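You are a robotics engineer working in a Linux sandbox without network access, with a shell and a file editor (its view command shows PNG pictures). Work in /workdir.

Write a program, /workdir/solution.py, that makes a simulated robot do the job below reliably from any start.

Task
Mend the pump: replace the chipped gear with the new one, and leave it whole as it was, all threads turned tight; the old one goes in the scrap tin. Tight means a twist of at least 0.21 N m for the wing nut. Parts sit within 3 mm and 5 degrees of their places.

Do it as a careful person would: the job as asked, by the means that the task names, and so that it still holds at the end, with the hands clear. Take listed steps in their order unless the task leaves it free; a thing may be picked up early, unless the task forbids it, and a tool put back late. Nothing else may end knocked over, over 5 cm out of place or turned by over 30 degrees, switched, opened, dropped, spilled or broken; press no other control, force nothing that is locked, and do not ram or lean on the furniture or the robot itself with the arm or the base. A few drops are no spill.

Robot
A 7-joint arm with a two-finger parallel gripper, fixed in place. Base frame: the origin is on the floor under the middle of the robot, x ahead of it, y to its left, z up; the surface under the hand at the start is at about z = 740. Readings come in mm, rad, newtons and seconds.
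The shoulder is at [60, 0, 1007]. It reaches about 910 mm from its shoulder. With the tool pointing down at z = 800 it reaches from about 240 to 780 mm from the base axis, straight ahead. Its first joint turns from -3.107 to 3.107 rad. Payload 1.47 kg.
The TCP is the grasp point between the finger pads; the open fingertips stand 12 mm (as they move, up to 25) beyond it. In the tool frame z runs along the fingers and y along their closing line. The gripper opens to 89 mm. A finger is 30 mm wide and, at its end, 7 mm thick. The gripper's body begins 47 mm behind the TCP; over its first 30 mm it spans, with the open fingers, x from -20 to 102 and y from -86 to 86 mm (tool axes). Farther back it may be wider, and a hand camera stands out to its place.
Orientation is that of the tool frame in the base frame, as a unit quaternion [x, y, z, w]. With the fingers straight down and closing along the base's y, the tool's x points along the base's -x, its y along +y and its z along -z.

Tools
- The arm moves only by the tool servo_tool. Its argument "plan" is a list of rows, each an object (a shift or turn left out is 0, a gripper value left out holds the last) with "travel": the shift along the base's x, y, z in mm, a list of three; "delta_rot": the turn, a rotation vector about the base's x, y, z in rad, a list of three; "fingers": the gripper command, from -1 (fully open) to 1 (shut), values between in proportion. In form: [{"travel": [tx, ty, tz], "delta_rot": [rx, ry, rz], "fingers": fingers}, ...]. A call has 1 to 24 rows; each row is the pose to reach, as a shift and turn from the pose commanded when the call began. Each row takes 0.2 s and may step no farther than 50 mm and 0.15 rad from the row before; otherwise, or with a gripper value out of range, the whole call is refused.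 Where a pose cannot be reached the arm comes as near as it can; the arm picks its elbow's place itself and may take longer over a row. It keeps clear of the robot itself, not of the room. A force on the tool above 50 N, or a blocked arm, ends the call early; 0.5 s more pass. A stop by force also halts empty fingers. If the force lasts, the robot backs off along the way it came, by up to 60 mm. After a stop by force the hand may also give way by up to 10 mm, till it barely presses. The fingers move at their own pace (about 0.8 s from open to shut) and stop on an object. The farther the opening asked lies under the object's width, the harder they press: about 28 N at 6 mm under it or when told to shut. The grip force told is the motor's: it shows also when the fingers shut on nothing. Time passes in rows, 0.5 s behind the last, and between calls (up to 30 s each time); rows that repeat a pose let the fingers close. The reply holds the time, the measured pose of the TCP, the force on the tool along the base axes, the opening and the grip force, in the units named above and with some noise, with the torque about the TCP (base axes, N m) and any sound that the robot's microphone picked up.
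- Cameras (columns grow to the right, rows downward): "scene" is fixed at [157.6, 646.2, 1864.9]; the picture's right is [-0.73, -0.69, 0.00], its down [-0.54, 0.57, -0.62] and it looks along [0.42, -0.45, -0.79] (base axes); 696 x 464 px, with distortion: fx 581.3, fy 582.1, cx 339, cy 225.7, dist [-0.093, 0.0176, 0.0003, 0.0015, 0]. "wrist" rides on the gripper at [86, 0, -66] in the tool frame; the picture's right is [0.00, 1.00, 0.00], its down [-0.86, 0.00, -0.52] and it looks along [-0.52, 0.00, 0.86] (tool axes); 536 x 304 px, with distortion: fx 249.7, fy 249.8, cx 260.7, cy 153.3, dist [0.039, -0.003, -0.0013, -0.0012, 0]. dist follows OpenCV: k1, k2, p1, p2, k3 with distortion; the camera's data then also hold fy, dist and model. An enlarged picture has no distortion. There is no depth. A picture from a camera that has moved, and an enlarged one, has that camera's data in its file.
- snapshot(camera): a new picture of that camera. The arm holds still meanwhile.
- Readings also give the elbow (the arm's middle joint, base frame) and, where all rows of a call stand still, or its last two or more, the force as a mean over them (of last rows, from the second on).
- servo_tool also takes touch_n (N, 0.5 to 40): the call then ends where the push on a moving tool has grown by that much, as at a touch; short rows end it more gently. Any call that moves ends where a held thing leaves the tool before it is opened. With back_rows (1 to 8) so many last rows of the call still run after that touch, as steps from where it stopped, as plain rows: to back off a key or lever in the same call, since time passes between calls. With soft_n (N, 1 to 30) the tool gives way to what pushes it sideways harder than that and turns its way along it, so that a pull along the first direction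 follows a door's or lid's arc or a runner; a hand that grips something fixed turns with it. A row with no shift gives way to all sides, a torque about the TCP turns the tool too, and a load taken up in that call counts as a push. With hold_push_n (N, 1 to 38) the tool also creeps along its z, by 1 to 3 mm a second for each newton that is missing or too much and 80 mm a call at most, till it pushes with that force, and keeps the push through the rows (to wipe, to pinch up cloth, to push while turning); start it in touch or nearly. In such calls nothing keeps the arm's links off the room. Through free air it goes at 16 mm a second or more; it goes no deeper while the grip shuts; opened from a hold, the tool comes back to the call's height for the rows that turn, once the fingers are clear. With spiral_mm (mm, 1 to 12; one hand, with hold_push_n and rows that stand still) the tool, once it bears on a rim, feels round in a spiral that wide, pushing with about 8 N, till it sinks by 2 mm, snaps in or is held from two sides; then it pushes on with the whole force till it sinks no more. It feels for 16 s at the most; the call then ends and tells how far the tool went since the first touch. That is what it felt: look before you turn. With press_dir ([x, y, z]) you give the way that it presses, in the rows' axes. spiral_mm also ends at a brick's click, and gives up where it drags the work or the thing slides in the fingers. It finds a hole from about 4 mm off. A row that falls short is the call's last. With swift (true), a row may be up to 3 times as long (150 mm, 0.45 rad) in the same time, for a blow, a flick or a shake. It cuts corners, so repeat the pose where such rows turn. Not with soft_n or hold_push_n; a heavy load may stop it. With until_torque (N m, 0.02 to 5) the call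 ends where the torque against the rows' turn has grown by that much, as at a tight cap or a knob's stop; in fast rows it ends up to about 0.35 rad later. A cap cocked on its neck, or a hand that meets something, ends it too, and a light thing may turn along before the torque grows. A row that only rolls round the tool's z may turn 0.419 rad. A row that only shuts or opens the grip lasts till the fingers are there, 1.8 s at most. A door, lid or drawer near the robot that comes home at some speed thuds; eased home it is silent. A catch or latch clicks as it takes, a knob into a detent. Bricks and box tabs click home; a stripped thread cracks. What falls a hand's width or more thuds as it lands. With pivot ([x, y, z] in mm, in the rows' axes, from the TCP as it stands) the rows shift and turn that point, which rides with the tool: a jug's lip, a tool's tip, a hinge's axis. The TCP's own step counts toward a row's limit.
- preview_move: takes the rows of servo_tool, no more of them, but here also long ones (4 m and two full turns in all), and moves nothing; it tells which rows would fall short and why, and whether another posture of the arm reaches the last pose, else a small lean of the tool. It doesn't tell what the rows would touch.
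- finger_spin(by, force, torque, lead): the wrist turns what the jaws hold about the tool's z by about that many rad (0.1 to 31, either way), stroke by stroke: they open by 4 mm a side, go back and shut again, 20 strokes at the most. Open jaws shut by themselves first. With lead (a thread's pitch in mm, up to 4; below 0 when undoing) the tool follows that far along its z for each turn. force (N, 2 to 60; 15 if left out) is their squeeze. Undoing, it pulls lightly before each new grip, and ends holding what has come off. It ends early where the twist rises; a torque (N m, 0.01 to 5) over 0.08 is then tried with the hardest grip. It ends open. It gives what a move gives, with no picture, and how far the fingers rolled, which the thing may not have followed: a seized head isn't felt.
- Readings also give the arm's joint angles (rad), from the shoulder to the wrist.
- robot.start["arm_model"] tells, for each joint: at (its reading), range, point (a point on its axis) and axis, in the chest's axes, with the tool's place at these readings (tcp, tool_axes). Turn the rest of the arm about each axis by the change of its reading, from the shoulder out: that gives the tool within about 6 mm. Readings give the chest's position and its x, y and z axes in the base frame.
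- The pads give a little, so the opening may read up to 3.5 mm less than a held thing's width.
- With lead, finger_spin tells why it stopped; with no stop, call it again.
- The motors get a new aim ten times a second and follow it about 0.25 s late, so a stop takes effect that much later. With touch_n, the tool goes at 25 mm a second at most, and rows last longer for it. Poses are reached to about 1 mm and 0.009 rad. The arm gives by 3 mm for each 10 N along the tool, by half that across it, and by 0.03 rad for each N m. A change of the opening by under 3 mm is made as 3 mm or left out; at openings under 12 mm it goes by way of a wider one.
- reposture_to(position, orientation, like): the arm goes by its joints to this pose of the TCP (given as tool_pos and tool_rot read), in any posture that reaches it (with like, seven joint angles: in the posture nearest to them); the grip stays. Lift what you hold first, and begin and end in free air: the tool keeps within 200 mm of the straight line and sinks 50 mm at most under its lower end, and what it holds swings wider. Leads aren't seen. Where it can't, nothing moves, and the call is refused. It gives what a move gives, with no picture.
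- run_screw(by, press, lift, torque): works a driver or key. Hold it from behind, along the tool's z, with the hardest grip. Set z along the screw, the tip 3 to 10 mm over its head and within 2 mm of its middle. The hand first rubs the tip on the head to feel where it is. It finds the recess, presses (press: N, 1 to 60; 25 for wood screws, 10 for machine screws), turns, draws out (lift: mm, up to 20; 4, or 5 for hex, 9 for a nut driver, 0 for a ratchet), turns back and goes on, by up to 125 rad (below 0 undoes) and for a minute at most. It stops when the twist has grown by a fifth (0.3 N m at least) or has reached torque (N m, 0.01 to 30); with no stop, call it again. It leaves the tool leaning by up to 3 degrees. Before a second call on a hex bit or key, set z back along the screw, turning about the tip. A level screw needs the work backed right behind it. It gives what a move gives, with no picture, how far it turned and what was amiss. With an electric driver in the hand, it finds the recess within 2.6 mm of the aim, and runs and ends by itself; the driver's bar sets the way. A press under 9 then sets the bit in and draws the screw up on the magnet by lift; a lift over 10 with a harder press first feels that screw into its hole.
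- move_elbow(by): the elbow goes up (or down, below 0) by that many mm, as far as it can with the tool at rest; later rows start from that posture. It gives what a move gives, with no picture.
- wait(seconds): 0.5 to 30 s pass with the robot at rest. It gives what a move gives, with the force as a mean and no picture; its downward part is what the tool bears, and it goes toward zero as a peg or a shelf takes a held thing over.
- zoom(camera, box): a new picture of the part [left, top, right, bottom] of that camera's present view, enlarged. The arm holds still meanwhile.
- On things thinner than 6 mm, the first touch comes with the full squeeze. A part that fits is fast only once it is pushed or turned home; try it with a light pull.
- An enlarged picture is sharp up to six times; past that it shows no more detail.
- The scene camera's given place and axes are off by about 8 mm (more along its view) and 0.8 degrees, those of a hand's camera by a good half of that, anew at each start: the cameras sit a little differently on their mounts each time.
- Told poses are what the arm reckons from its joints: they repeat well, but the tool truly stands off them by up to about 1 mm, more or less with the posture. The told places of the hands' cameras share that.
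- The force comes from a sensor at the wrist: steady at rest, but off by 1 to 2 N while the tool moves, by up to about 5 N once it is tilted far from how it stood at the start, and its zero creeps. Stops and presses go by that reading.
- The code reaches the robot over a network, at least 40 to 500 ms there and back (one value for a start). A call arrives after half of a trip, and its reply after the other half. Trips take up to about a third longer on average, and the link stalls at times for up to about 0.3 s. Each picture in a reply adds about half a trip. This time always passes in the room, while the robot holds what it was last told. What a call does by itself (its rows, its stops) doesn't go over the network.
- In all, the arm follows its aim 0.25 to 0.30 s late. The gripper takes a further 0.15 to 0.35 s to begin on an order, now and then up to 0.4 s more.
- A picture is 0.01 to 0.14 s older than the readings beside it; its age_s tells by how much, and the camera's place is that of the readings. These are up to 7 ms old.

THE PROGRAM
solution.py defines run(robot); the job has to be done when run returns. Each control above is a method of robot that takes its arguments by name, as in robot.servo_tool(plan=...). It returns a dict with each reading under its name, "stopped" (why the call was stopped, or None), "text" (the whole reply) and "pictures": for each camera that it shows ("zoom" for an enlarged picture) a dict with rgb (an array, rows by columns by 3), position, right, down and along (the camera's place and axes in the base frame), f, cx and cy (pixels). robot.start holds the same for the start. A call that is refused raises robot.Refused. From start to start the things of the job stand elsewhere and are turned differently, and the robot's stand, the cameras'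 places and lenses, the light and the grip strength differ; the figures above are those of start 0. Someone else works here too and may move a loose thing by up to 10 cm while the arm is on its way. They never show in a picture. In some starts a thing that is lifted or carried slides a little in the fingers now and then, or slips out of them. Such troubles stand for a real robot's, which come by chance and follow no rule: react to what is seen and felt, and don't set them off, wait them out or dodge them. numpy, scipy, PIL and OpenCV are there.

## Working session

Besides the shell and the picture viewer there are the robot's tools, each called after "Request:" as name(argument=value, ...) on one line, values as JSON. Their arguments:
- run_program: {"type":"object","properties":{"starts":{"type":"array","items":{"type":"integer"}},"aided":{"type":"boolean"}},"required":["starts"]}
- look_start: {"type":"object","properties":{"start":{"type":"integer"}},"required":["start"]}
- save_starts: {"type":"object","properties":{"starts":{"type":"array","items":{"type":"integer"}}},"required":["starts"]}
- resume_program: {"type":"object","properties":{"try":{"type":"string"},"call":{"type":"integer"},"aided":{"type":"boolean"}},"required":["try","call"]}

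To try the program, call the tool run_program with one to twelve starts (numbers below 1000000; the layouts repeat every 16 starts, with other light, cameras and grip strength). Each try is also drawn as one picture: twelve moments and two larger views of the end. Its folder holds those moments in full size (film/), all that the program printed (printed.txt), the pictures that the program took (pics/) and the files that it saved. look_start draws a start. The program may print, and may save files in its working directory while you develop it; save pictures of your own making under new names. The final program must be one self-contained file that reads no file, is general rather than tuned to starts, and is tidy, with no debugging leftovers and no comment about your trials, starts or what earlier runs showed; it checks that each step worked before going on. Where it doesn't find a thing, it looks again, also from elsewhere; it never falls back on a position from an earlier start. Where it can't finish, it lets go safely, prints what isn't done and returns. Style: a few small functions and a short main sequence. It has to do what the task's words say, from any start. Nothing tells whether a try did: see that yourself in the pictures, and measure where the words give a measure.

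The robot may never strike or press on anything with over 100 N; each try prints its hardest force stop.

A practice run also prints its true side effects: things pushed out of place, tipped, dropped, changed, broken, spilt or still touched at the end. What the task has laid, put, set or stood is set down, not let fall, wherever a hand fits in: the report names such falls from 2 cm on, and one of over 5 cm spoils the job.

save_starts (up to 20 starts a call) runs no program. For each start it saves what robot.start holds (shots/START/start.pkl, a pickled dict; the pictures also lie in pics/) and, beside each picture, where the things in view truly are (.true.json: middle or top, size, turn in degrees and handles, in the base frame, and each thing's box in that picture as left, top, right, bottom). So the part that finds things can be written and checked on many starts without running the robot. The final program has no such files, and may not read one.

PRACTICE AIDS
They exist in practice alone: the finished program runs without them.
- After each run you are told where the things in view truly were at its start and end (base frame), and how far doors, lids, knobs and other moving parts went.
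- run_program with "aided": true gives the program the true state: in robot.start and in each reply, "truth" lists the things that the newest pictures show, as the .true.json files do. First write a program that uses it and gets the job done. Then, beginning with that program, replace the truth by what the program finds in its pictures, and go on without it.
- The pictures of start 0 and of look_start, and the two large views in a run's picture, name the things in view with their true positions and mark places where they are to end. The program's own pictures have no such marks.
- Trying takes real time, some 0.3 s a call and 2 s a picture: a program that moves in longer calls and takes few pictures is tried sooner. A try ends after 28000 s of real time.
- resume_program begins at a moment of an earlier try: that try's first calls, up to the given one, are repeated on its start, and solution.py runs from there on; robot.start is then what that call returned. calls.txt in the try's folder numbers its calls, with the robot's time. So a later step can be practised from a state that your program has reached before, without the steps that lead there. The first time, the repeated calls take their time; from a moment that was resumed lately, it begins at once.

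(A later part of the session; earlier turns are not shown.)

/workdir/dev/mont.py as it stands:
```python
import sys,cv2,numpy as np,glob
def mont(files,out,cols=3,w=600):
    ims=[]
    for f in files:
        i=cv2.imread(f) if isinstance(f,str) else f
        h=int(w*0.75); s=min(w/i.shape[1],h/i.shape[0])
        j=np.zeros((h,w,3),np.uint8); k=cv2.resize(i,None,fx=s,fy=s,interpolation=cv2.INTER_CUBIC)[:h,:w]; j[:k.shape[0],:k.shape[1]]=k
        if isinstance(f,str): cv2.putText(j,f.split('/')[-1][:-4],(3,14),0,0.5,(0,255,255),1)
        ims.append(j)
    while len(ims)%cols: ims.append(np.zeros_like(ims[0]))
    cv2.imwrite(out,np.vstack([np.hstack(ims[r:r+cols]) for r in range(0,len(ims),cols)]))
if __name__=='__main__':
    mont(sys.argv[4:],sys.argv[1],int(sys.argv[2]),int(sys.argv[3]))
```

```bash
cd /workdir; cat src/geom.py src/parts.py src/vision.py
```

```text
import cv2
import numpy as np
from scipy.spatial import ConvexHull
from scipy.spatial.transform import Rotation

PI = np.pi
UP = np.array([0.0, 0.0, 1.0])


# ---------------------------------------------------------------- poses (4 x 4 matrices, mm and rad)

def pose(at=(0, 0, 0), yaw=0.0, turn=(0, 0, 0)):
    """Turned by yaw about z, then by the rotation vector turn, then shifted to at."""
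    matrix = np.eye(4)
    matrix[:3, :3] = cv2.Rodrigues(np.array(turn, float))[0] @ cv2.Rodrigues(UP * yaw)[0]
    matrix[:3, 3] = at
    return matrix


def carry(matrix, points):
    return np.asarray(points, float) @ matrix[:3, :3].T + matrix[:3, 3]


def nudged(matrix, change):
    """The pose shifted by change[:3] and turned about its own origin by change[3:]."""
    result = pose(matrix[:3, 3] + change[:3], turn=change[3:])
    result[:3, :3] = result[:3, :3] @ matrix[:3, :3]
    return result


def yaw_of(matrix):
    return np.arctan2(matrix[1, 0] - matrix[0, 1], matrix[0, 0] + matrix[1, 1])


def tilt_of(matrix):
    return np.arccos(np.clip(matrix[2, 2], -1, 1))


def wrap(angle, period=2 * PI):
    return (angle + period / 2) % period - period / 2


def unit(vector):
    return vector / (np.linalg.norm(vector, axis=-1, keepdims=True) + 1e-12)


def apart(a, b):
    """Level distance between two points."""
    return np.hypot(a[0] - b[0], a[1] - b[1])


# ---------------------------------------------------------------- shapes

def circle(radius, x=0.0, sides=32):
    angles = np.arange(sides) * 2 * PI / sides
    return np.c_[x + radius * np.cos(angles), radius * np.sin(angles)]


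def mirrored(quarter):
    """A whole outline from its part in the first quadrant."""
    half = np.vstack([quarter, np.array(quarter)[::-1] * [-1, 1]])
    return np.vstack([half, -half])


def level(outline, z):
    return np.c_[outline, np.full(len(outline), float(z))]


def prism(outline, low, high):
    return np.vstack([level(outline, low), level(outline, high)])


def lathe(*profile, x=0.0):
    """A convex turned solid from its (radius, height) pairs."""
    return np.vstack([level(circle(radius, x), z) for radius, z in profile])


class Shape:
    """Points along the edges of convex solids, and along rims drawn on their level faces."""

    def __init__(self, solids, rims=(), spacing=1.0):
        self.solids, self.rims, self.planes, edges = list(solids), list(rims), [], []
        for corners in self.solids:
            hull = ConvexHull(corners)
            self.planes.append(np.unique(hull.equations.round(5), axis=0))
            for face, neighbours in enumerate(hull.neighbors):
                for k, other in enumerate(neighbours):
                    normals = hull.equations[[face, other], :3]
                    if other > face and normals[0] @ normals[1] < 0.9999:
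                        edges.append((*corners[np.delete(hull.simplices[face], k)], *normals))
        for rim, facing in self.rims:
            edges += [(a, b, UP * facing, UP * facing) for a, b in zip(rim, np.roll(rim, 1, axis=0))]
        samples = []
        for a, b, left, right in edges:
            count = max(1, round(np.linalg.norm(b - a) / spacing))
            samples += [(a + (b - a) * (i + 0.5) / count, unit(b - a), left, right) for i in range(count)]
        self.points, self.tangents, self.left, self.right = np.array(samples).transpose(1, 0, 2)
        bend = (self.left * self.right).sum(1)
        self.sharp = (bend < 0.8) | (bend > 0.99995)
        self.corners = np.vstack(self.solids)

    def hides(self, points, eye):
        """Which of the points lie behind this shape as seen from the eye, all in its own frame."""
        hidden = np.zeros(len(points), bool)
        for planes in self.planes:
            start = points @ planes[:, :3].T + planes[:, 3] + 0.12
            rate = planes[:, :3] @ eye + planes[:, 3] + 0.12 - start
            meet = -start / np.where(rate == 0, 1e-9, rate)
            hidden |= np.where(rate < 0, meet, 0).max(1) < np.where(rate < 0, 1, meet).min(1)
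        return hidden

    def outline(self, eye, most):
        """The edge points that show from the eye, with their tangents."""
        sight = unit(eye - self.points)
        left, right = (sight * self.left).sum(1), (sight * self.right).sum(1)
        drawn = np.flatnonzero(np.where(self.sharp, np.maximum(left, right) > 0, left * right < 0))
        drawn = drawn[np.linspace(0, len(drawn) - 1, min(most, len(drawn))).astype(int)]
        drawn = drawn[~self.hides(self.points[drawn], eye)]
        return self.points[drawn], self.tangents[drawn]


def joined(*placed, spacing=1.0):
    """One shape from (shape, pose) pairs."""
    solids = [carry(where, solid) for shape, where in placed for solid in shape.solids]
    rims = [(carry(where, rim), facing) for shape, where in placed for rim, facing in shape.rims]
    return Shape(solids, rims, spacing)
from geom import *
CAP = Shape([lathe((11, 0), (11, 14), (9, 16))], [(level(circle(5), 0), -1)])
PULLEY = Shape([lathe((11, 0), (11, 12)), lathe((28, 12), (28, 14), (20, 20)), lathe((20, 20), (28, 26), (28, 28))],
               [(level(circle(5.3), 28), 1), (level(circle(5.3), 0), -1)])
PLATE = mirrored([(63, 0), (60, 13), (52, 23), (40, 28), (34, 29)])
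COVER = Shape([prism(PLATE, 0, 10), lathe((11, 10), (11, 20), x=18), lathe((10, 10), (10, 17), (9, 18), x=-18)])
BASE = Shape([prism(mirrored([(80, 52)]), 0, 10)])
FINGER = Shape([prism(mirrored([(15, 3.5)]) + [0, 3.5], -45, 0), prism(mirrored([(15, 7)]) + [0, 7], -60, -13)])
def reach(gap): return float(np.interp(gap, [0, 8, 14, 22, 30, 40, 56, 70, 89], [24.6, 25.1, 25.5, 25.5, 25.1, 24.3, 21.9, 19, 12.3]))
from parts import *


# ---------------------------------------------------------------- seeing

inverse = np.linalg.inv
CAMERA = pose((86.5, 0, -65.7), PI / 2, (0, -np.arcsin(0.517), 0))     # the wrist camera in the tool frame


def camera_pose(picture):
    matrix = pose(picture["position"])
    axes = np.column_stack([picture[key] for key in ("right", "down", "along")])
    matrix[:3, :3] = Rotation.from_matrix(axes).as_matrix()
    return matrix


class View:
    """A picture from the wrist camera, with its colour gradients and the fingers that stand in it."""

    def __init__(self, picture, mount, tool, gap):
        self.picture, self.tool, self.gap = picture, tool, gap
        self.told = camera_pose(picture)
        self.set_mount(mount)
        self.blockers = [(FINGER, tool @ pose((0, side * gap / 2, reach(gap)), PI / 2 - side * PI / 2))
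                         for side in (1, -1)]
        red, green, blue = cv2.split(np.log(picture["rgb"].astype(np.float32) + 20))
        tones = cv2.merge([(red + green + blue) / 3, red - blue, 0.8 * (red + blue - 2 * green)])
        tones = cv2.GaussianBlur(tones, (0, 0), 1.0)
        dx, dy = (cv2.Sobel(tones, cv2.CV_32F, k, 1 - k, scale=1 / 8) for k in (1, 0))
        self.tensor = cv2.merge([(dx * dx).sum(2), (dx * dy).sum(2), (dy * dy).sum(2)])
        self.grain = 2.5 * np.sqrt(np.median(self.tensor[..., 0] + self.tensor[..., 2])) + 0.004

    def set_mount(self, mount):
        self.camera = self.told @ mount
        self.eye = self.camera[:3, 3]

    def project(self, points, camera=None):
        camera = self.camera if camera is None else camera
        local = (points - camera[:3, 3]) @ camera[:3, :3]
        flat = local[..., :2] / np.maximum(local[..., 2:], 1)
        return flat * self.picture["f"] + [self.picture["cx"], self.picture["cy"]]

    def rays(self, pixels):
        flat = (np.asarray(pixels, float) - [self.picture["cx"], self.picture["cy"]]) / self.picture["f"]
        return np.concatenate([flat, np.ones_like(flat[..., :1])], -1) @ self.camera[:3, :3].T

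    def on_level(self, pixels, z):
        rays = self.rays(pixels)
        return self.eye + rays * (z - self.eye[2]) / np.minimum(rays[..., 2:], -0.05)

    def scale(self, point):
        """Pixels per mm at that point."""
        return self.picture["f"] / max((point - self.eye) @ self.camera[:3, 2], 1)

    def edges(self, shape, where, most, blockers=()):
        """The shape's visible edge points (its own frame), their pixels and their normals in the picture."""
        points, tangents = shape.outline(carry(inverse(where), self.eye), most)
        placed = carry(where, points)
        pixels = self.project(placed)
        keep = ((pixels > 2) & (pixels < np.array(self.tensor.shape[1::-1]) - 3)).all(1)
        for other, other_pose in [*self.blockers, *blockers]:
            back = inverse(other_pose)
            keep &= ~other.hides(carry(back, placed), carry(back, self.eye))
        along = self.project(carry(where, points + 0.1 * tangents)) - pixels
        return points[keep], pixels[keep], unit(along[keep])[:, ::-1] * [1, -1]

    def strength(self, tensor, normals):
        """Gradient across the normals, and from 0 to 1 how much that looks like an edge."""
        nx, ny = normals[..., 0], normals[..., 1]
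        across = np.maximum(tensor[..., 0] * nx * nx + 2 * tensor[..., 1] * nx * ny + tensor[..., 2] * ny * ny, 0)
        share = across / (tensor[..., 0] + tensor[..., 2] + 1e-9)
        return np.sqrt(across), share ** 3 * across / (across + self.grain ** 2)

    def match(self, pixels, normals, spread):
        """For each edge point the offset along its normal to the likeliest edge, and that edge's quality."""
        steps = np.arange(-int(2.5 * spread + 2), int(2.5 * spread + 2) + 1)
        line = (pixels[:, None] + steps[:, None] * normals[:, None]).astype(np.float32)
        slope, quality = self.strength(cv2.remap(self.tensor, line, None, cv2.INTER_LINEAR), normals[:, None])
        before, here, after = slope[:, :-2], slope[:, 1:-1], slope[:, 2:]
        offsets = steps[1:-1] + 0.5 * (after - before) / np.maximum(2 * here - before - after, 1e-9)
        quality = np.where((here >= before) & (here > after), quality[:, 1:-1], 0)
        best = (quality * np.sqrt(here) * np.exp(-0.5 * (steps[1:-1] / spread) ** 2)).argmax(1)
        rows = np.arange(len(best))
        return np.clip(offsets[rows, best], steps[0], steps[-1]), quality[rows, best]


def score(shape, where, views, blockers=()):
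    """From 0 to 1: how much of the shape's outline the views show at that pose."""
    hits = []
    for view in views:
        _, pixels, normals = view.edges(shape, where, 900, blockers)
        if len(pixels):
            spread = max(1.0, 0.4 * view.scale(where[:3, 3]))
            offsets, quality = view.match(pixels, normals, spread)
            hits += list(quality * np.exp(-0.5 * (offsets / spread) ** 2))
    return np.sum(hits) / max(len(hits), 40)


def fit(shape, where, views, freedom, spreads=(3, 2, 1.2, 0.8, 0.5, 0.4), blockers=(), mount=None, most=900):
    """Pull the shape's edges onto the pictures' edges. freedom holds the expected error of its pose
    (three shifts, three turns); with a mount, the camera's pose on the hand is refined as well."""
    freedom = np.r_[freedom, [6, 6, 6, 0.02, 0.02, 0.02] if mount is not None else []]
    total = np.zeros(len(freedom))
    free = np.flatnonzero(freedom)

    def state(change):
        return nudged(where, change[:6]), None if mount is None else mount @ pose(change[6:9], turn=change[9:])

    for spread in spreads:
        pairs = []
        for view in views:
            points, pixels, normals = view.edges(shape, state(total)[0], most, blockers)
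            if len(points):
                px = max(spread * view.scale(where[:3, 3]), 1.0)
                offsets, quality = view.match(pixels, normals, px)
                pairs.append((view, points, normals, (pixels * normals).sum(1) + offsets, quality, px))
        if not pairs:
            break

        def misfit(change):
            placed, on_hand = state(change)
            return np.concatenate([
                ((view.project(carry(placed, points), None if mount is None else view.told @ on_hand) * normals).sum(1)
                 - aims) / px for view, points, normals, aims, _, px in pairs])

        quality = np.concatenate([pair[4] for pair in pairs])
        error = misfit(total)
        slopes = np.column_stack([(misfit(total + 1e-3 * freedom * (np.arange(len(total)) == k)) - error) * 1e3
                                  for k in free])
        step = np.zeros(len(free))
        for _ in range(4):
            weighted = slopes.T * (0.3 * quality / (1 + 4 * (error + slopes @ step) ** 2))
            step = -np.linalg.solve(weighted @ slopes + np.eye(len(free)), weighted @ error + total[free] / freedom[free])
        total[free] += step * freedom[free]
        if mount is not None:
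            for view in views:
                view.set_mount(state(total)[1])
    return state(total) if mount is not None else state(total)[0]
```

```bash
cd /workdir; cat dev/data.py dev/t1.py dev/aided.py; cat dev/show.sh
```

```text
import pickle,glob,numpy as np,cv2,sys
sys.path.insert(0,'/workdir/dev')
from mont import mont
def load(pat): return [dict(pickle.load(open(f,'rb')),file=f) for f in sorted(glob.glob('/workdir/runs/'+pat))]
def bgr(d): return d['pic']['rgb'][...,::-1].copy()
def grid(ims,out,cols,scale=1):
    ims=[cv2.resize(i,None,fx=scale,fy=scale,interpolation=cv2.INTER_CUBIC if scale>1 else cv2.INTER_AREA) for i in ims]
    h=max(i.shape[0] for i in ims); w=max(i.shape[1] for i in ims)
    ims=[np.pad(i,((0,h-i.shape[0]),(0,w-i.shape[1]),(0,0))) for i in ims]
    while len(ims)%cols: ims.append(np.zeros_like(ims[0]))
    cv2.imwrite(out,np.vstack([np.hstack(ims[r:r+cols]) for r in range(0,len(ims),cols)]))
sys.path.insert(0,'/workdir/src')
from scipy.spatial.transform import Rotation
def toolpose(last):
    T=np.eye(4); T[:3,:3]=Rotation.from_quat(last['tool_rot']).as_matrix(); T[:3,3]=last['tool_pos']; return T
def undist(pic):
    if pic.get('dist') is None: return pic
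    K=np.array([[pic['f'],0,pic['cx']],[0,pic['fy'],pic['cy']],[0,0,1]]); K2=K.copy(); K2[1,1]=pic['f']
    return dict(pic,rgb=cv2.undistort(pic['rgb'],K,np.array(pic['dist']),None,K2),dist=None)
def mkview(V,d,mount=None):
    return V.View(undist(d['pic']),np.eye(4) if mount is None else mount,toolpose(d['last']),d['last']['finger_gap'])
def draw(view,items,scale=2,blockers=()):
    im=cv2.resize(view.picture['rgb'][...,::-1],None,fx=scale,fy=scale,interpolation=cv2.INTER_CUBIC)
    for shape,where in items:
        _,px,_=view.edges(shape,where,4000,blockers)
        for u,v in (px+.5)*scale-.5: cv2.circle(im,(int(round(u*4)),int(round(v*4))),3,(0,255,0),-1,cv2.LINE_AA,2)
    return im
def tr(d,name): return [t for t in d['truth'] if t['name']==name]
def rectify(view,where,z,half,ppm=8):
    x,y=np.meshgrid(np.arange(-half[0]*ppm,half[0]*ppm)/ppm,np.arange(-half[1]*ppm,half[1]*ppm)/ppm)
    P=np.stack([x,y,np.full_like(x,z)],-1)@where[:3,:3].T+where[:3,3]
    im=cv2.remap(view.picture['rgb'][...,::-1].copy(),view.project(P).astype(np.float32),None,cv2.INTER_CUBIC)
    g=im.copy()
    for k in range(-half[0]//5*5,half[0],5): cv2.line(g,(int((k+half[0])*ppm),0),(int((k+half[0])*ppm),9999),(255,255,0) if k%10==0 else (255,0,0),1); cv2.putText(im,str(k),(int((k+half[0])*ppm),12),0,.35,(255,255,255)) if k%10==0 else 0
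    for k in range(-half[1]//5*5,half[1],5): cv2.line(g,(0,int((k+half[1])*ppm)),(9999,int((k+half[1])*ppm)),(255,255,0) if k%10==0 else (255,0,0),1); cv2.putText(im,str(k),(0,int((k+half[1])*ppm)),0,.35,(255,255,255)) if k%10==0 else 0
    return cv2.addWeighted(im,.75,g,.25,0)
from data import *
import vision as V, time
from vision import *
PUMP=joined((BASE,pose()),(COVER,pose((0,0,42))),(PULLEY,pose((18,0,62))),(CAP,pose((18,0,91))))
ds=load('012_start48/*cal.pkl'); vs=[mkview(V,d) for d in ds]
c=tr(ds[0],'pump cover')[0]['centre']; W=pose((c[0],c[1],752),PI/2)
t=time.time()
W2,M=fit(PUMP,W,vs,[5,5,0,0,0,.05],spreads=(5,4,3,2,1.5,1,.7,.5,.4),mount=np.eye(4),most=2000)
print(time.time()-t,W2[:3,3],np.degrees(yaw_of(W2)),M[:3,3],np.degrees(Rotation.from_matrix(M[:3,:3]).as_rotvec()),score(PUMP,W2,vs))
grid([draw(v,[(PUMP,W2)],1.8) for v in vs],'m1.png',2)
grid([rectify(v,W2,52,(70,35),7) for v in vs],'m2.png',2)
import numpy as np, cv2
from scipy.spatial.transform import Rotation as Rot
PI = np.pi
DOWN = Rot.from_quat([0, 1, 0, 0])
UP = np.array([0, 0, 1.])
def tip(gap): return float(np.interp(gap, [0,8,14,22,30,40,56,70,89], [24.6,25.1,25.5,25.5,25.1,24.3,21.9,19,12.3]))
def brief(r):
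    return '; '.join(l for l in r['text'].split('\n') if not l.startswith(('chest', 'elbow', 'joint angles', 'tool_rot', 'joints allow')))
class Arm:
    def __init__(s, robot):
        s.r = robot; s.last = robot.start; s.yaw = 0.; s.sync(); s.seen = {}
    def call(s, name, **k):
        r = getattr(s.r, name)(**k)
        if 'clock' in r['text']:
            s.last = r
            print('>>', name, {a: b for a, b in k.items() if a not in ('plan', 'position', 'orientation', 'like')}, '|', brief(r), 'yaw %.0f' % np.degrees(s.myaw()))
        return r
    def myaw(s):
        x = Rot.from_quat(s.last['tool_rot']).apply([-1, 0, 0]); y = np.arctan2(x[1], x[0])
        return y + 2*PI*np.round((s.yaw - y) / 2 / PI)
    def sync(s):
        s.p = np.array(s.last['tool_pos'], float); s.yaw = s.myaw()
    def posture(s, p, yaw):
        az = np.arctan2(p[1], p[0] - 60)
        s.yaw = yaw
        s.call('reposture_to', position=list(map(float, p)), orientation=list((Rot.from_euler('z', yaw) * DOWN).as_quat()), like=[az, 0.1, 0, 1.3, 0, 1.2, az - yaw - PI])
        s.p = np.array(p, float)
    def go(s, p=None, yaw=None, gap=None, step=40, rstep=None, hold=0, **k):
        p = s.p if p is None else np.array(p, float); yaw = s.yaw if yaw is None else yaw
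        d = p - s.p; dy = yaw - s.yaw
        rstep = rstep or (0.4 if not d.any() else 0.14)
        n = max(1, int(np.ceil(max(np.linalg.norm(d) / step, abs(dy) / rstep))))
        done = 0
        while done < n:
            m = min(24 - hold, n - done)
            if abs(dy * m / n) > 3.2: m = int(3.1 * n / abs(dy))
            rows = [dict(travel=list(d * i / n), delta_rot=[0, 0, dy * i / n]) for i in range(1, m + 1)]
            rows += [dict(rows[-1]) for _ in range(hold)]
            if gap is not None: rows[0]['fingers'] = float(np.clip(1 - 2 * gap / 89, -1, 1))
            y0 = s.yaw; s.yaw = y0 + dy * m / n / 2
            r = s.call('servo_tool', plan=rows, **k)
            if r['stopped'] or 'out of reach' in r['text'] or 'hold_push_n' in k:
                s.sync(); return r
            s.p = s.p + d * m / n; s.yaw = y0 + dy * m / n
            done += m
        return r
    def look(s):
        out = {}
        for cam in ('scene', 'wrist'):
            for t in s.call('snapshot', camera=cam).get('truth', []):
                if 'centre' in t: out[(t['name'], tuple(t['centre']))] = t
        for k, t in out.items():
            if (k, t.get('yaw'), t.get('tilt')) not in s.seen and 'yaw' in t:
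                s.seen[(k, t['yaw'], t['tilt'])] = 1; print('      T', t['name'], t['centre'], t['yaw'], t['tilt'])
        return list(out.values())
    def find(s, name, near=None):
        ts = [t for t in s.look() if t['name'] == name]
        if near is not None: ts.sort(key=lambda t: np.linalg.norm(np.array(t['centre'][:2]) - near[:2]))
        return np.array(ts[0]['centre']), np.radians(ts[0]['yaw']), ts[0]['tilt']
def at(p, z): return np.array([p[0], p[1], z], float)
HIGH = 895
def over(a, p, yaw, gap=None, z=HIGH):
    a.go(at(a.p, max(z, a.p[2]))); a.go(at(p, z), yaw, gap=gap)
def pick(a, name, p, yaw, tipz, width, z=HIGH, extra=16):
    print('== pick', name)
    over(a, p, yaw, width + extra, z)
    q, qy, _ = a.find(name, p)
    if np.linalg.norm(q[:2] - p[:2]) > 3: print('MOVED', name, p, q); a.go(at(q, z)); p = q
    a.go(at(p, tipz + tip(width) + 15)); a.go(at(p, tipz + tip(width)), step=8, hold=1); a.go(gap=0, hold=2)
    a.look()
def lift(a, z, step=4):
    a.go(at(a.p, z), step=step); a.look()
def park(a, p, yaw, zt, width, z=HIGH):
    a.go(at(p, z), yaw); a.look(); a.go(at(p, zt + 8)); a.look(); a.go(at(p, zt - 6), step=2, touch_n=2); a.go(gap=width + 14, hold=2); a.go(at(p, zt + 40)); a.look()
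YA, YB = -PI/2, -1.5*PI
def undo(a, s):
    over(a, s, YB, 14)
    z = 842.
    for k in range(20):
        a.go(at(s, z), hold=1); a.go(gap=0, hold=1); a.go(yaw=YA)
        r = a.go(at(s, z + 3), hold=2)
        z += .5
        if r['ft_force'][2] > -2: break
        a.go(at(s, z), gap=14, hold=2); a.go(at(s, z + 9)); a.go(yaw=YB)
    lift(a, 870)
def screw(a, s):
    a.go(at(s, 870), YA); a.look(); a.go(at(s, 858), hold=1); a.go(at(s, 844), step=1.5, touch_n=2); a.look()
    z = a.p[2]
    for k in range(20):
        a.go(at(s, z - 1), hold=1)
        r = a.go(yaw=YB, until_torque=0.2, rstep=0.3 if k < 10 else 0.15)
        if r['stopped']:
            a.call('wait', seconds=0.5); a.look()
            for i in range(12):
                r = a.go(yaw=a.yaw - 0.04, hold=2)
                if abs(r['wrist_torque'][2]) > 0.4: break
            a.look()
            break
        if k < 3: a.go(at(s, z + 2), hold=2); a.look()
        z = max(z - .5, 842)
        a.go(at(s, z), gap=14, hold=2); a.go(at(s, z + 9)); a.go(yaw=YA); a.go(at(s, z), hold=1); a.go(gap=0, hold=1)
    a.go(gap=14, hold=2); a.go(at(s, 870)); a.look()
def run(robot):
    a = Arm(robot)
    c, _, _ = a.find('pump cover')
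    a.posture([450, c[1] * .7, 1000], YA)
    c, _, _ = a.find('pump cover')
    shaft, idler, s1, s2 = [c + [0, u, 0] for u in (18, -18, 52, -52)]
    P = dict(cap=c + [-85, 125, 0], pulley=c + [-65, 190, 0], n1=c + [-165, 150, 0], n2=c + [-165, 200, 0], cover=c + [-170, 40, 0])
    pick(a, 'yellow shaft cap', shaft, YA, 845, 22); lift(a, HIGH); park(a, P['cap'], YA, 754 + 25.5, 22)
    pick(a, 'belt pulley', shaft, YA, 826, 56); lift(a, HIGH); park(a, P['pulley'], YA, 764 + 22, 56)
    undo(a, s1); park(a, P['n1'], YA, 752.8 + 25, 3, 870)
    undo(a, s2); a.go(at(s2, HIGH)); park(a, P['n2'], YA, 752.8 + 25, 3)
    pick(a, 'pump cover', c, YA, 796, 58); lift(a, 885); park(a, P['cover'], YA, 742 + 21.5, 58, 885)
    pick(a, 'chipped gear', idler, YA, 796, 10); lift(a, 870)
    t, _, _ = a.find('scrap tin')
    if t[0] > 750: t[0] -= 25
    park(a, t, YA, 786 + 25.3, 10, 870)
    g, gy, gt = a.find('new gear')
    pick(a, 'new gear', g, YA, g[2] + 8, 10, 870); g, gy, gt = a.find('new gear'); lift(a, 870)
    dy = (np.radians(-72) - gy + PI/10) % (PI/5) - PI/10
    a.go(at(idler, 870), YA + dy); a.look(); a.go(at(idler, 846), hold=1); a.go(at(idler, 816), step=2, touch_n=3); a.look(); a.go(gap=24, hold=2); a.go(at(idler, 870)); a.look()
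    pick(a, 'pump cover', P['cover'], YA, 742, 58); lift(a, 885, 20)
    a.go(at(c, 885)); a.look(); a.go(at(c, 812), step=3, touch_n=4); a.look(); a.go(gap=76, hold=2); a.go(at(c, 870)); a.look()
    for n, s in (('n1', s1), ('n2', s2)):
        pick(a, 'wing nut', P[n], YA, 752.8, 3); lift(a, HIGH, 20); a.go(at(s, HIGH)); screw(a, s)
    pick(a, 'belt pulley', P['pulley'], YA, 764, 56); lift(a, HIGH, 20)
    a.go(at(shaft, HIGH)); a.look(); a.go(at(shaft, 843), step=3, touch_n=4); a.look(); a.go(gap=76, hold=2); a.go(at(shaft, HIGH)); a.look()
    pick(a, 'yellow shaft cap', P['cap'], YA, 754, 22); lift(a, HIGH, 20)
    a.go(at(shaft, HIGH)); a.look(); a.go(at(shaft, 862), step=2, touch_n=25); a.look(); a.go(gap=40, hold=2); a.go(at(shaft, HIGH)); a.go(at(c - [150, 0, 0], 950)); a.look()
#!/bin/bash
grep -v '>> snapshot\|>> zoom' $1/printed.txt | sed 's/>> servo_tool//; s/ft_force/F/; s/wrist_torque/T/; s/finger_gap/gap/; s/finger_force/gf/; s/tool_pos/p/; s/; the commanded pose[^;]*j7/ j7/; s/the force on the tool changed by as much as was asked/touch/; s/clock: //' | cut -c1-${2:-330}
```

View /workdir/dev/m2.png

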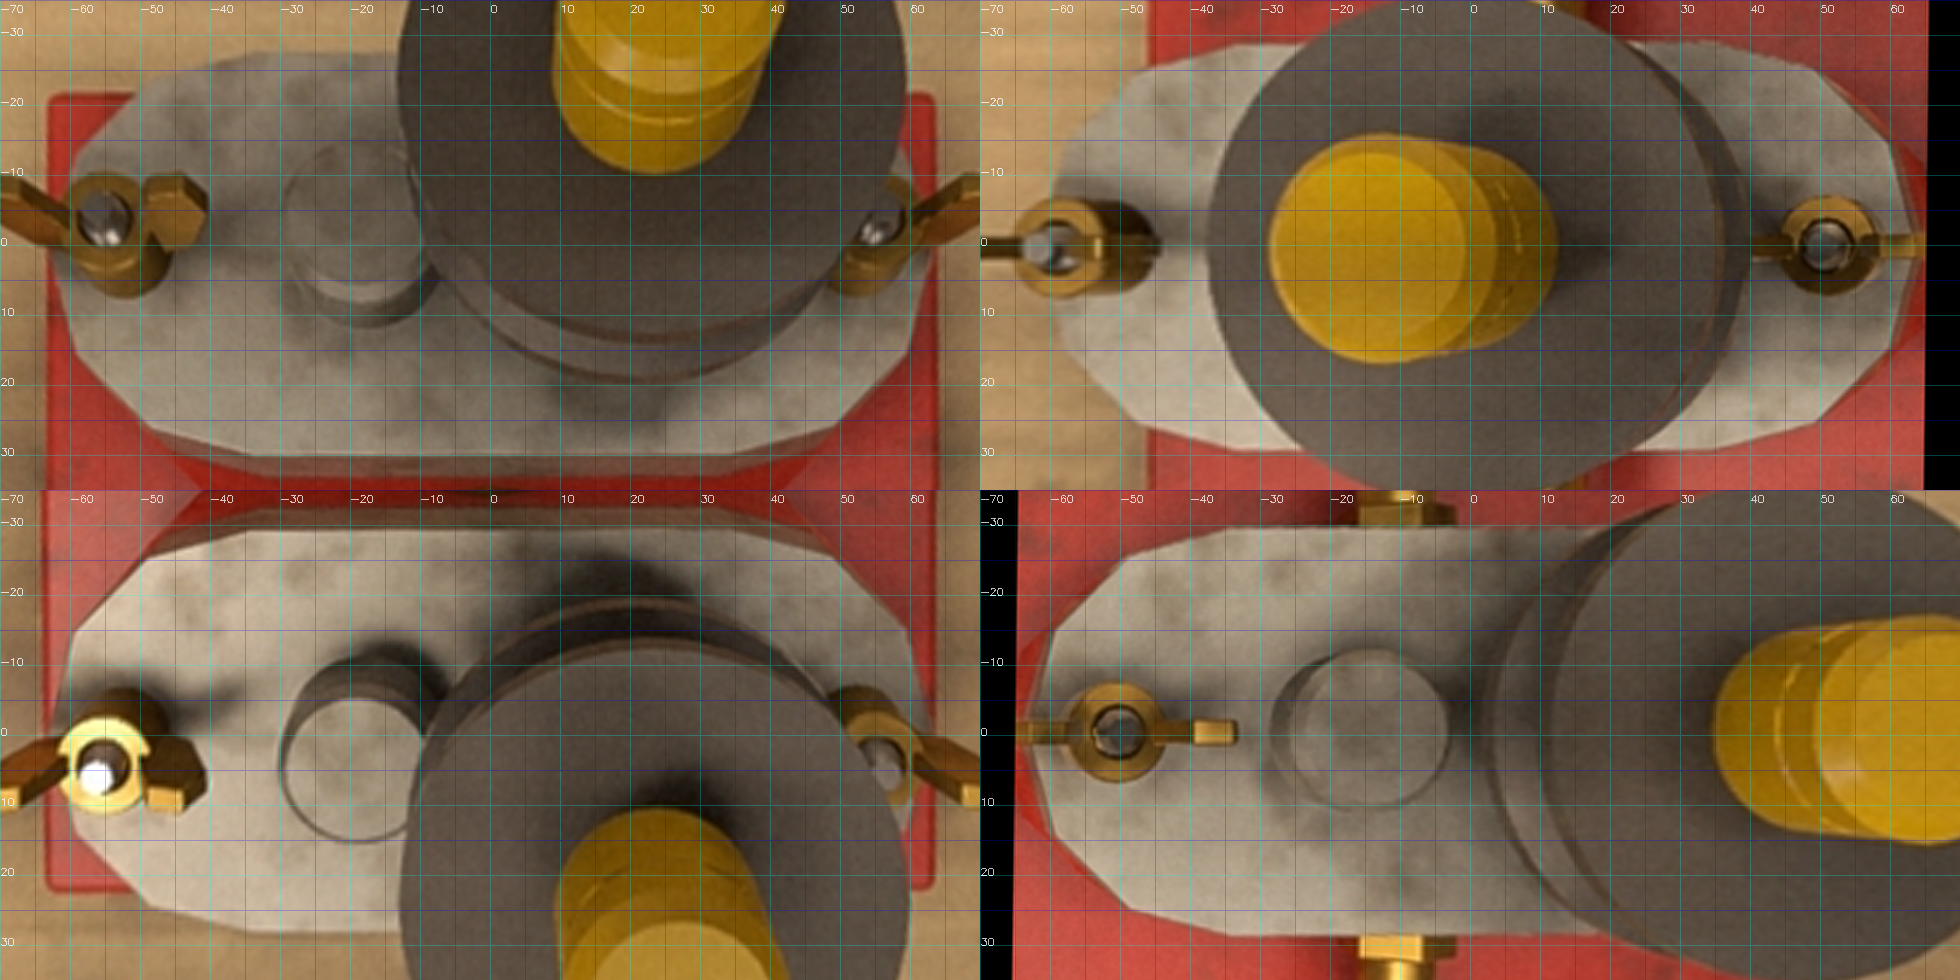

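View /workdir/dev/m1.png

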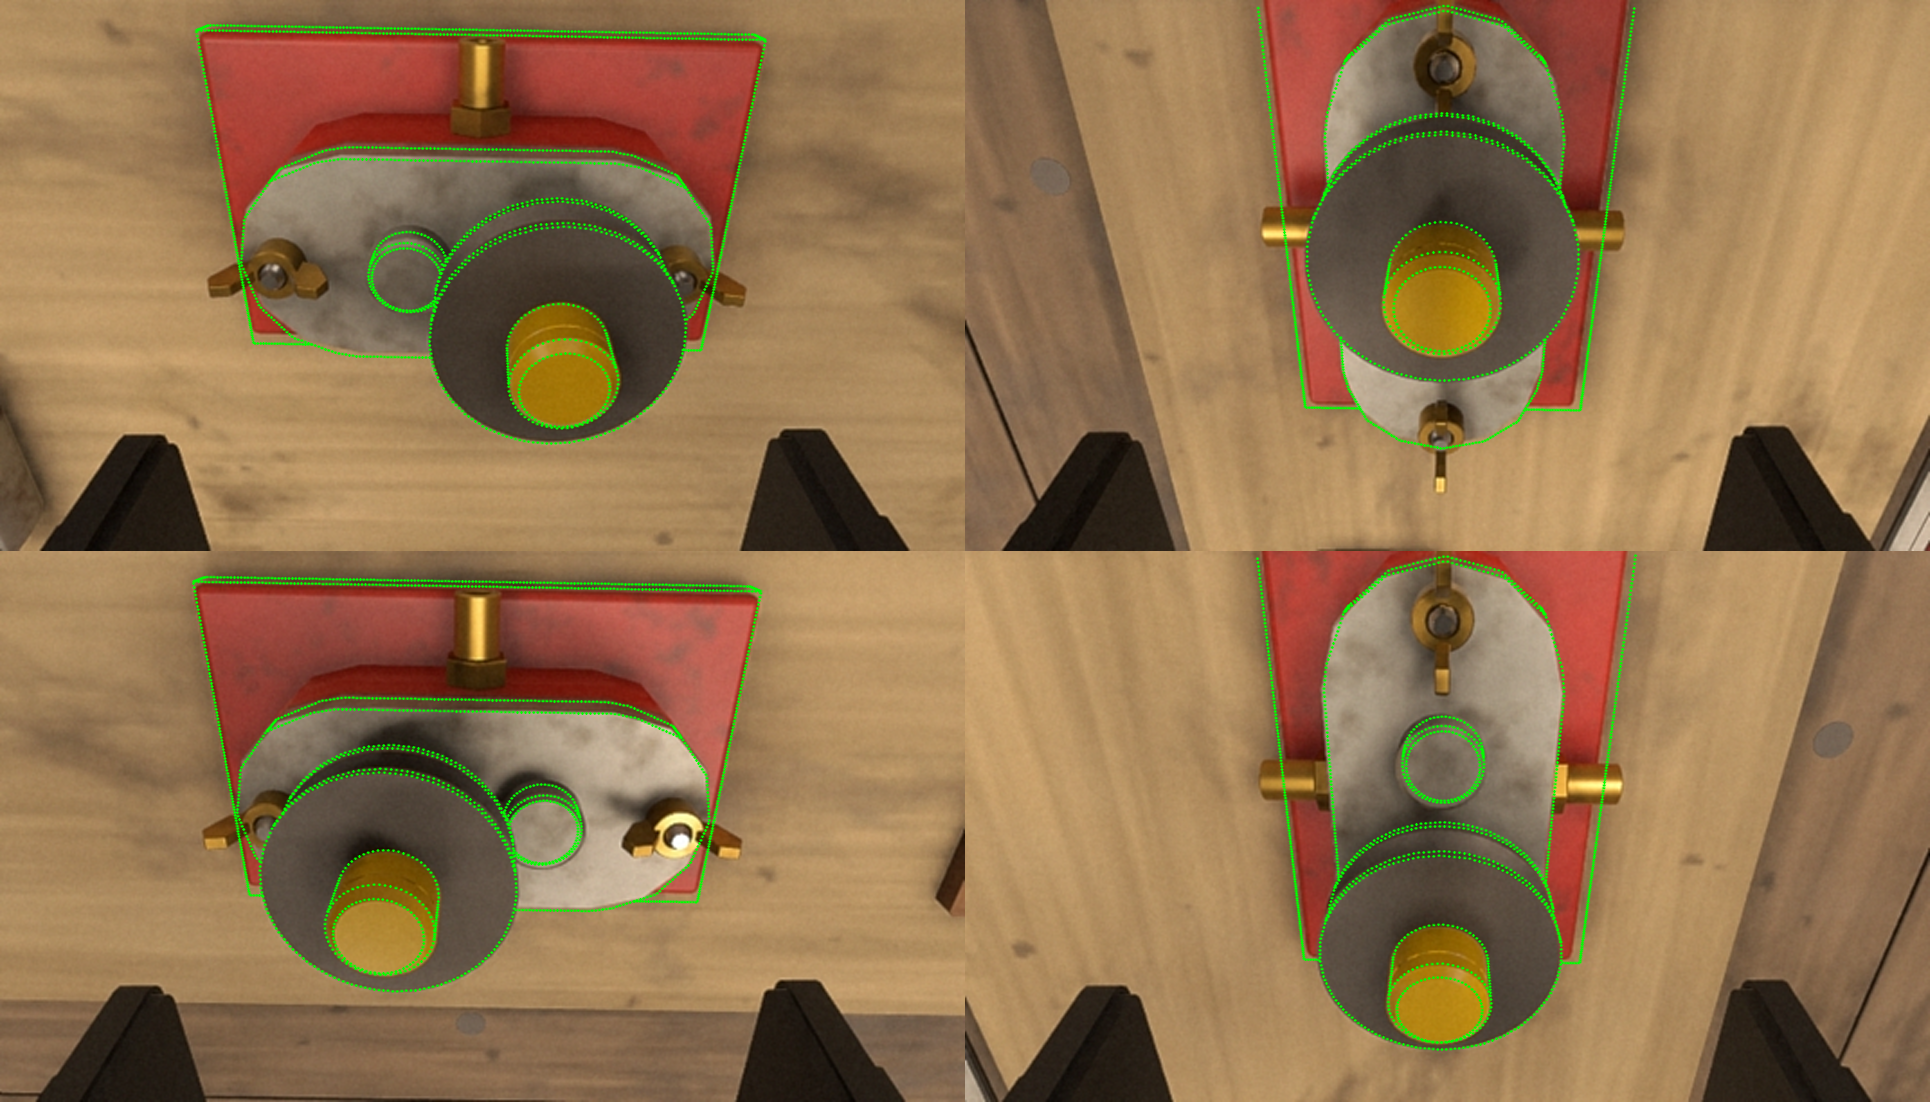

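View /workdir/start0/pics/000_scene.png

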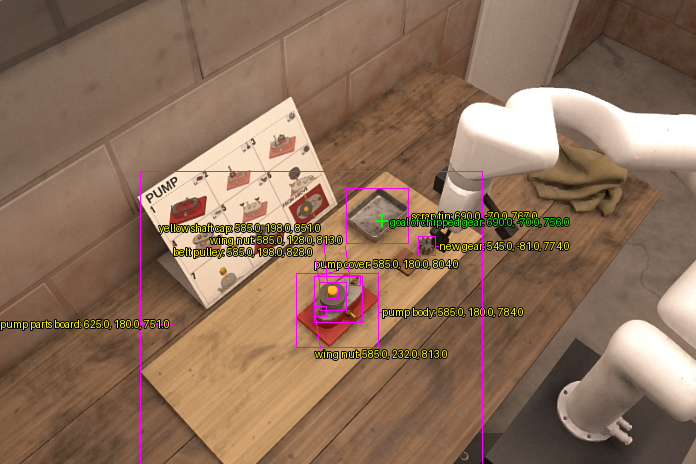

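```bash
cd /workdir; wc -l runs/011_start0/calls.txt; grep -n '==' runs/011_start0/printed.txt | head -20; sed -n '330,470p' runs/011_start0/calls.txt | cut -c1-170 | head -150; cat solution.py | tail -40
```

```text
749 runs/011_start0/calls.txt
11:== pick yellow shaft cap
30:== pick belt pulley
249:== pick pump cover
267:== pick chipped gear
285:== pick new gear
302:== pick pump cover
319:== pick wing nut
490:== pick wing nut
666:== pick belt pulley
685:== pick yellow shaft cap
330 427.7 s snapshot
331 428.0 s snapshot
332 429.8 s servo_tool
333 430.6 s servo_tool
334 430.8 s snapshot
335 431.1 s snapshot
336 432.0 s servo_tool
337 433.9 s servo_tool
338 434.1 s snapshot
339 434.3 s snapshot
340 435.7 s servo_tool
341 437.0 s servo_tool
342 438.9 s servo_tool
343 439.0 s snapshot
344 439.3 s snapshot
345 441.4 s servo_tool
346 441.6 s snapshot
347 441.9 s snapshot
348 443.8 s servo_tool
349 444.0 s snapshot
350 444.3 s snapshot
351 448.3 s servo_tool
352 448.4 s snapshot
353 448.7 s snapshot
354 450.6 s servo_tool
355 451.7 s servo_tool
356 451.9 s snapshot
357 452.1 s snapshot
358 453.2 s servo_tool
359 455.1 s servo_tool
360 455.2 s snapshot
361 455.4 s snapshot
362 456.8 s servo_tool
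363 458.1 s servo_tool
364 460.0 s servo_tool
365 460.2 s snapshot
366 460.5 s snapshot
367 462.4 s servo_tool
368 462.6 s snapshot
369 462.9 s snapshot
370 464.7 s servo_tool
371 465.6 s servo_tool
372 465.7 s snapshot
373 465.9 s snapshot
374 467.1 s servo_tool
375 468.2 s servo_tool
376 468.4 s snapshot
377 468.7 s snapshot
378 469.9 s servo_tool
379 472.8 s servo_tool
380 474.0 s servo_tool
381 474.2 s snapshot
382 474.4 s snapshot
383 475.8 s servo_tool
384 476.8 s servo_tool
385 479.2 s servo_tool
386 480.3 s servo_tool
387 481.8 s servo_tool
388 482.9 s servo_tool
389 485.8 s servo_tool
390 487.1 s servo_tool
391 487.3 s snapshot
392 487.5 s snapshot
393 488.9 s servo_tool
394 489.8 s servo_tool
395 492.3 s servo_tool
396 493.4 s servo_tool
397 495.1 s servo_tool
398 496.1 s servo_tool
399 499.1 s servo_tool
400 500.5 s servo_tool
401 500.6 s snapshot
402 500.9 s snapshot
403 502.2 s servo_tool
404 503.1 s servo_tool
405 505.4 s servo_tool
406 506.5 s servo_tool
407 508.2 s servo_tool
408 509.4 s servo_tool
409 512.2 s servo_tool
410 513.9 s servo_tool
411 514.8 s servo_tool
412 517.1 s servo_tool
413 518.2 s servo_tool
414 519.9 s servo_tool
415 521.0 s servo_tool
416 523.9 s servo_tool
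417 525.6 s servo_tool
418 526.5 s servo_tool
419 528.9 s servo_tool
420 530.0 s servo_tool
421 531.7 s servo_tool
422 532.8 s servo_tool
423 535.7 s servo_tool
424 537.4 s servo_tool
425 538.3 s servo_tool
426 540.5 s servo_tool
427 541.6 s servo_tool
428 543.3 s servo_tool
429 544.4 s servo_tool
430 547.4 s servo_tool
431 549.5 s servo_tool
432 550.4 s servo_tool
433 552.7 s servo_tool
434 553.8 s servo_tool
435 555.9 s servo_tool
436 557.0 s servo_tool
437 559.9 s servo_tool
438 562.0 s servo_tool
439 562.9 s servo_tool
440 565.4 s servo_tool
441 566.5 s servo_tool
442 572.4 s servo_tool
443 573.5 s servo_tool
444 576.4 s servo_tool
445 578.5 s servo_tool
446 579.4 s servo_tool
447 581.7 s servo_tool
448 582.9 s servo_tool
449 585.0 s servo_tool
450 586.0 s servo_tool
451 589.0 s servo_tool
452 592.2 s servo_tool
453 593.1 s servo_tool
454 595.4 s servo_tool
455 596.5 s servo_tool
456 602.5 s servo_tool
457 603.6 s servo_tool
458 608.5 s servo_tool
459 610.6 s servo_tool
460 611.5 s servo_tool
461 613.9 s servo_tool
462 615.0 s servo_tool
463 620.9 s servo_tool
464 621.9 s servo_tool
465 626.8 s servo_tool
466 629.0 s servo_tool
467 630.0 s servo_tool
468 632.3 s servo_tool
469 633.4 s servo_tool
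470 635.5 s servo_tool
            a.call('wait', seconds=0.5); a.look()
            for i in range(12):
                r = a.go(yaw=a.yaw - 0.04, hold=2)
                if abs(r['wrist_torque'][2]) > 0.4: break
            a.look()
            break
        if k < 3: a.go(at(s, z + 2), hold=2); a.look()
        z = max(z - .5, 842)
        a.go(at(s, z), gap=14, hold=2); a.go(at(s, z + 9)); a.go(yaw=YA); a.go(at(s, z), hold=1); a.go(gap=0, hold=1)
    a.go(gap=14, hold=2); a.go(at(s, 870)); a.look()

def run(robot):
    a = Arm(robot)
    T = {t['name']: t for t in robot.start['truth']}; a.note(robot.start)
    a.posture([430, 130, 1080], 0); a.go(gap=89)
    T.update(a.shot('over'))
    c = np.array(T['pump cover']['centre']); az = np.arctan2(c[1], c[0] - 60)
    a.go(at(c - [60, 0, 0], 960), az - 0.3)
    for k in range(4):
        a.go(at(c, 900), az - 0.3 - k * PI / 2); T.update(a.shot('cal', at(c, 800), 75))
    c = np.array(T['pump cover']['centre']); shaft = c + [0, 18, 0]
    a.go(yaw=YA)
    for name, tz, w, P, half in (('yellow shaft cap', 845, 22, c + [-165, 130, 0], 25), ('belt pulley', 826, 56, c + [-70, 170, 0], 40)):
        print('== pick', name)
        a.go(at(shaft, HIGH), gap=w + 16); a.go(at(shaft, tz + tip(w)), step=15, hold=1); a.go(gap=0); a.shot('grip', at(shaft, tz + 10), half)
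        a.go(at(shaft, HIGH), step=5); a.go(at(P, HIGH)); zt = (742 if w == 22 else 764) + tip(w); a.go(at(P, zt + 8))
        a.shot('held', a.p + [0, 0, -15], half); a.go(at(P, zt - 6), step=2, touch_n=2); a.go(gap=89); a.go(at(P, zt + 55)); a.shot('parked', at(P, zt - 15), 50)
        a.go(at(P, HIGH))
    a.go(at(c, HIGH), -0.1); a.shot('bare', at(c, 810), 60)
    g = np.array(T['new gear']['centre']); az = np.arctan2(g[1], g[0] - 60)
    print('== gear')
    a.go(at(g, HIGH), az - 0.3); T.update(a.shot('gearwide')); g = np.array(T['new gear']['centre'])
    for k in range(2):
        a.go(at(g, 870), az - 0.3 - k * PI / 2); T.update(a.shot('gear', g, 35))
    g = np.array(T['new gear']['centre'])
    if T['new gear']['tilt'] == 0:
        a.go(at(g, 860), gap=26); a.go(at(g, g[2] + 8 + 25.3), step=15, hold=1); a.go(gap=0); a.shot('grip', g + [0, 0, 8], 28)
        a.go(at(g, 900), step=10); a.go(at(c - [80, 0, 0], 900)); a.shot('held', a.p + [0, 0, -28], 28)
        a.go(at(g, 900)); a.go(at(g, g[2] + 42)); a.go(at(g, g[2] + 28), step=2, touch_n=2); a.go(gap=40); a.go(at(g, 880))
    a.shot('end')
```

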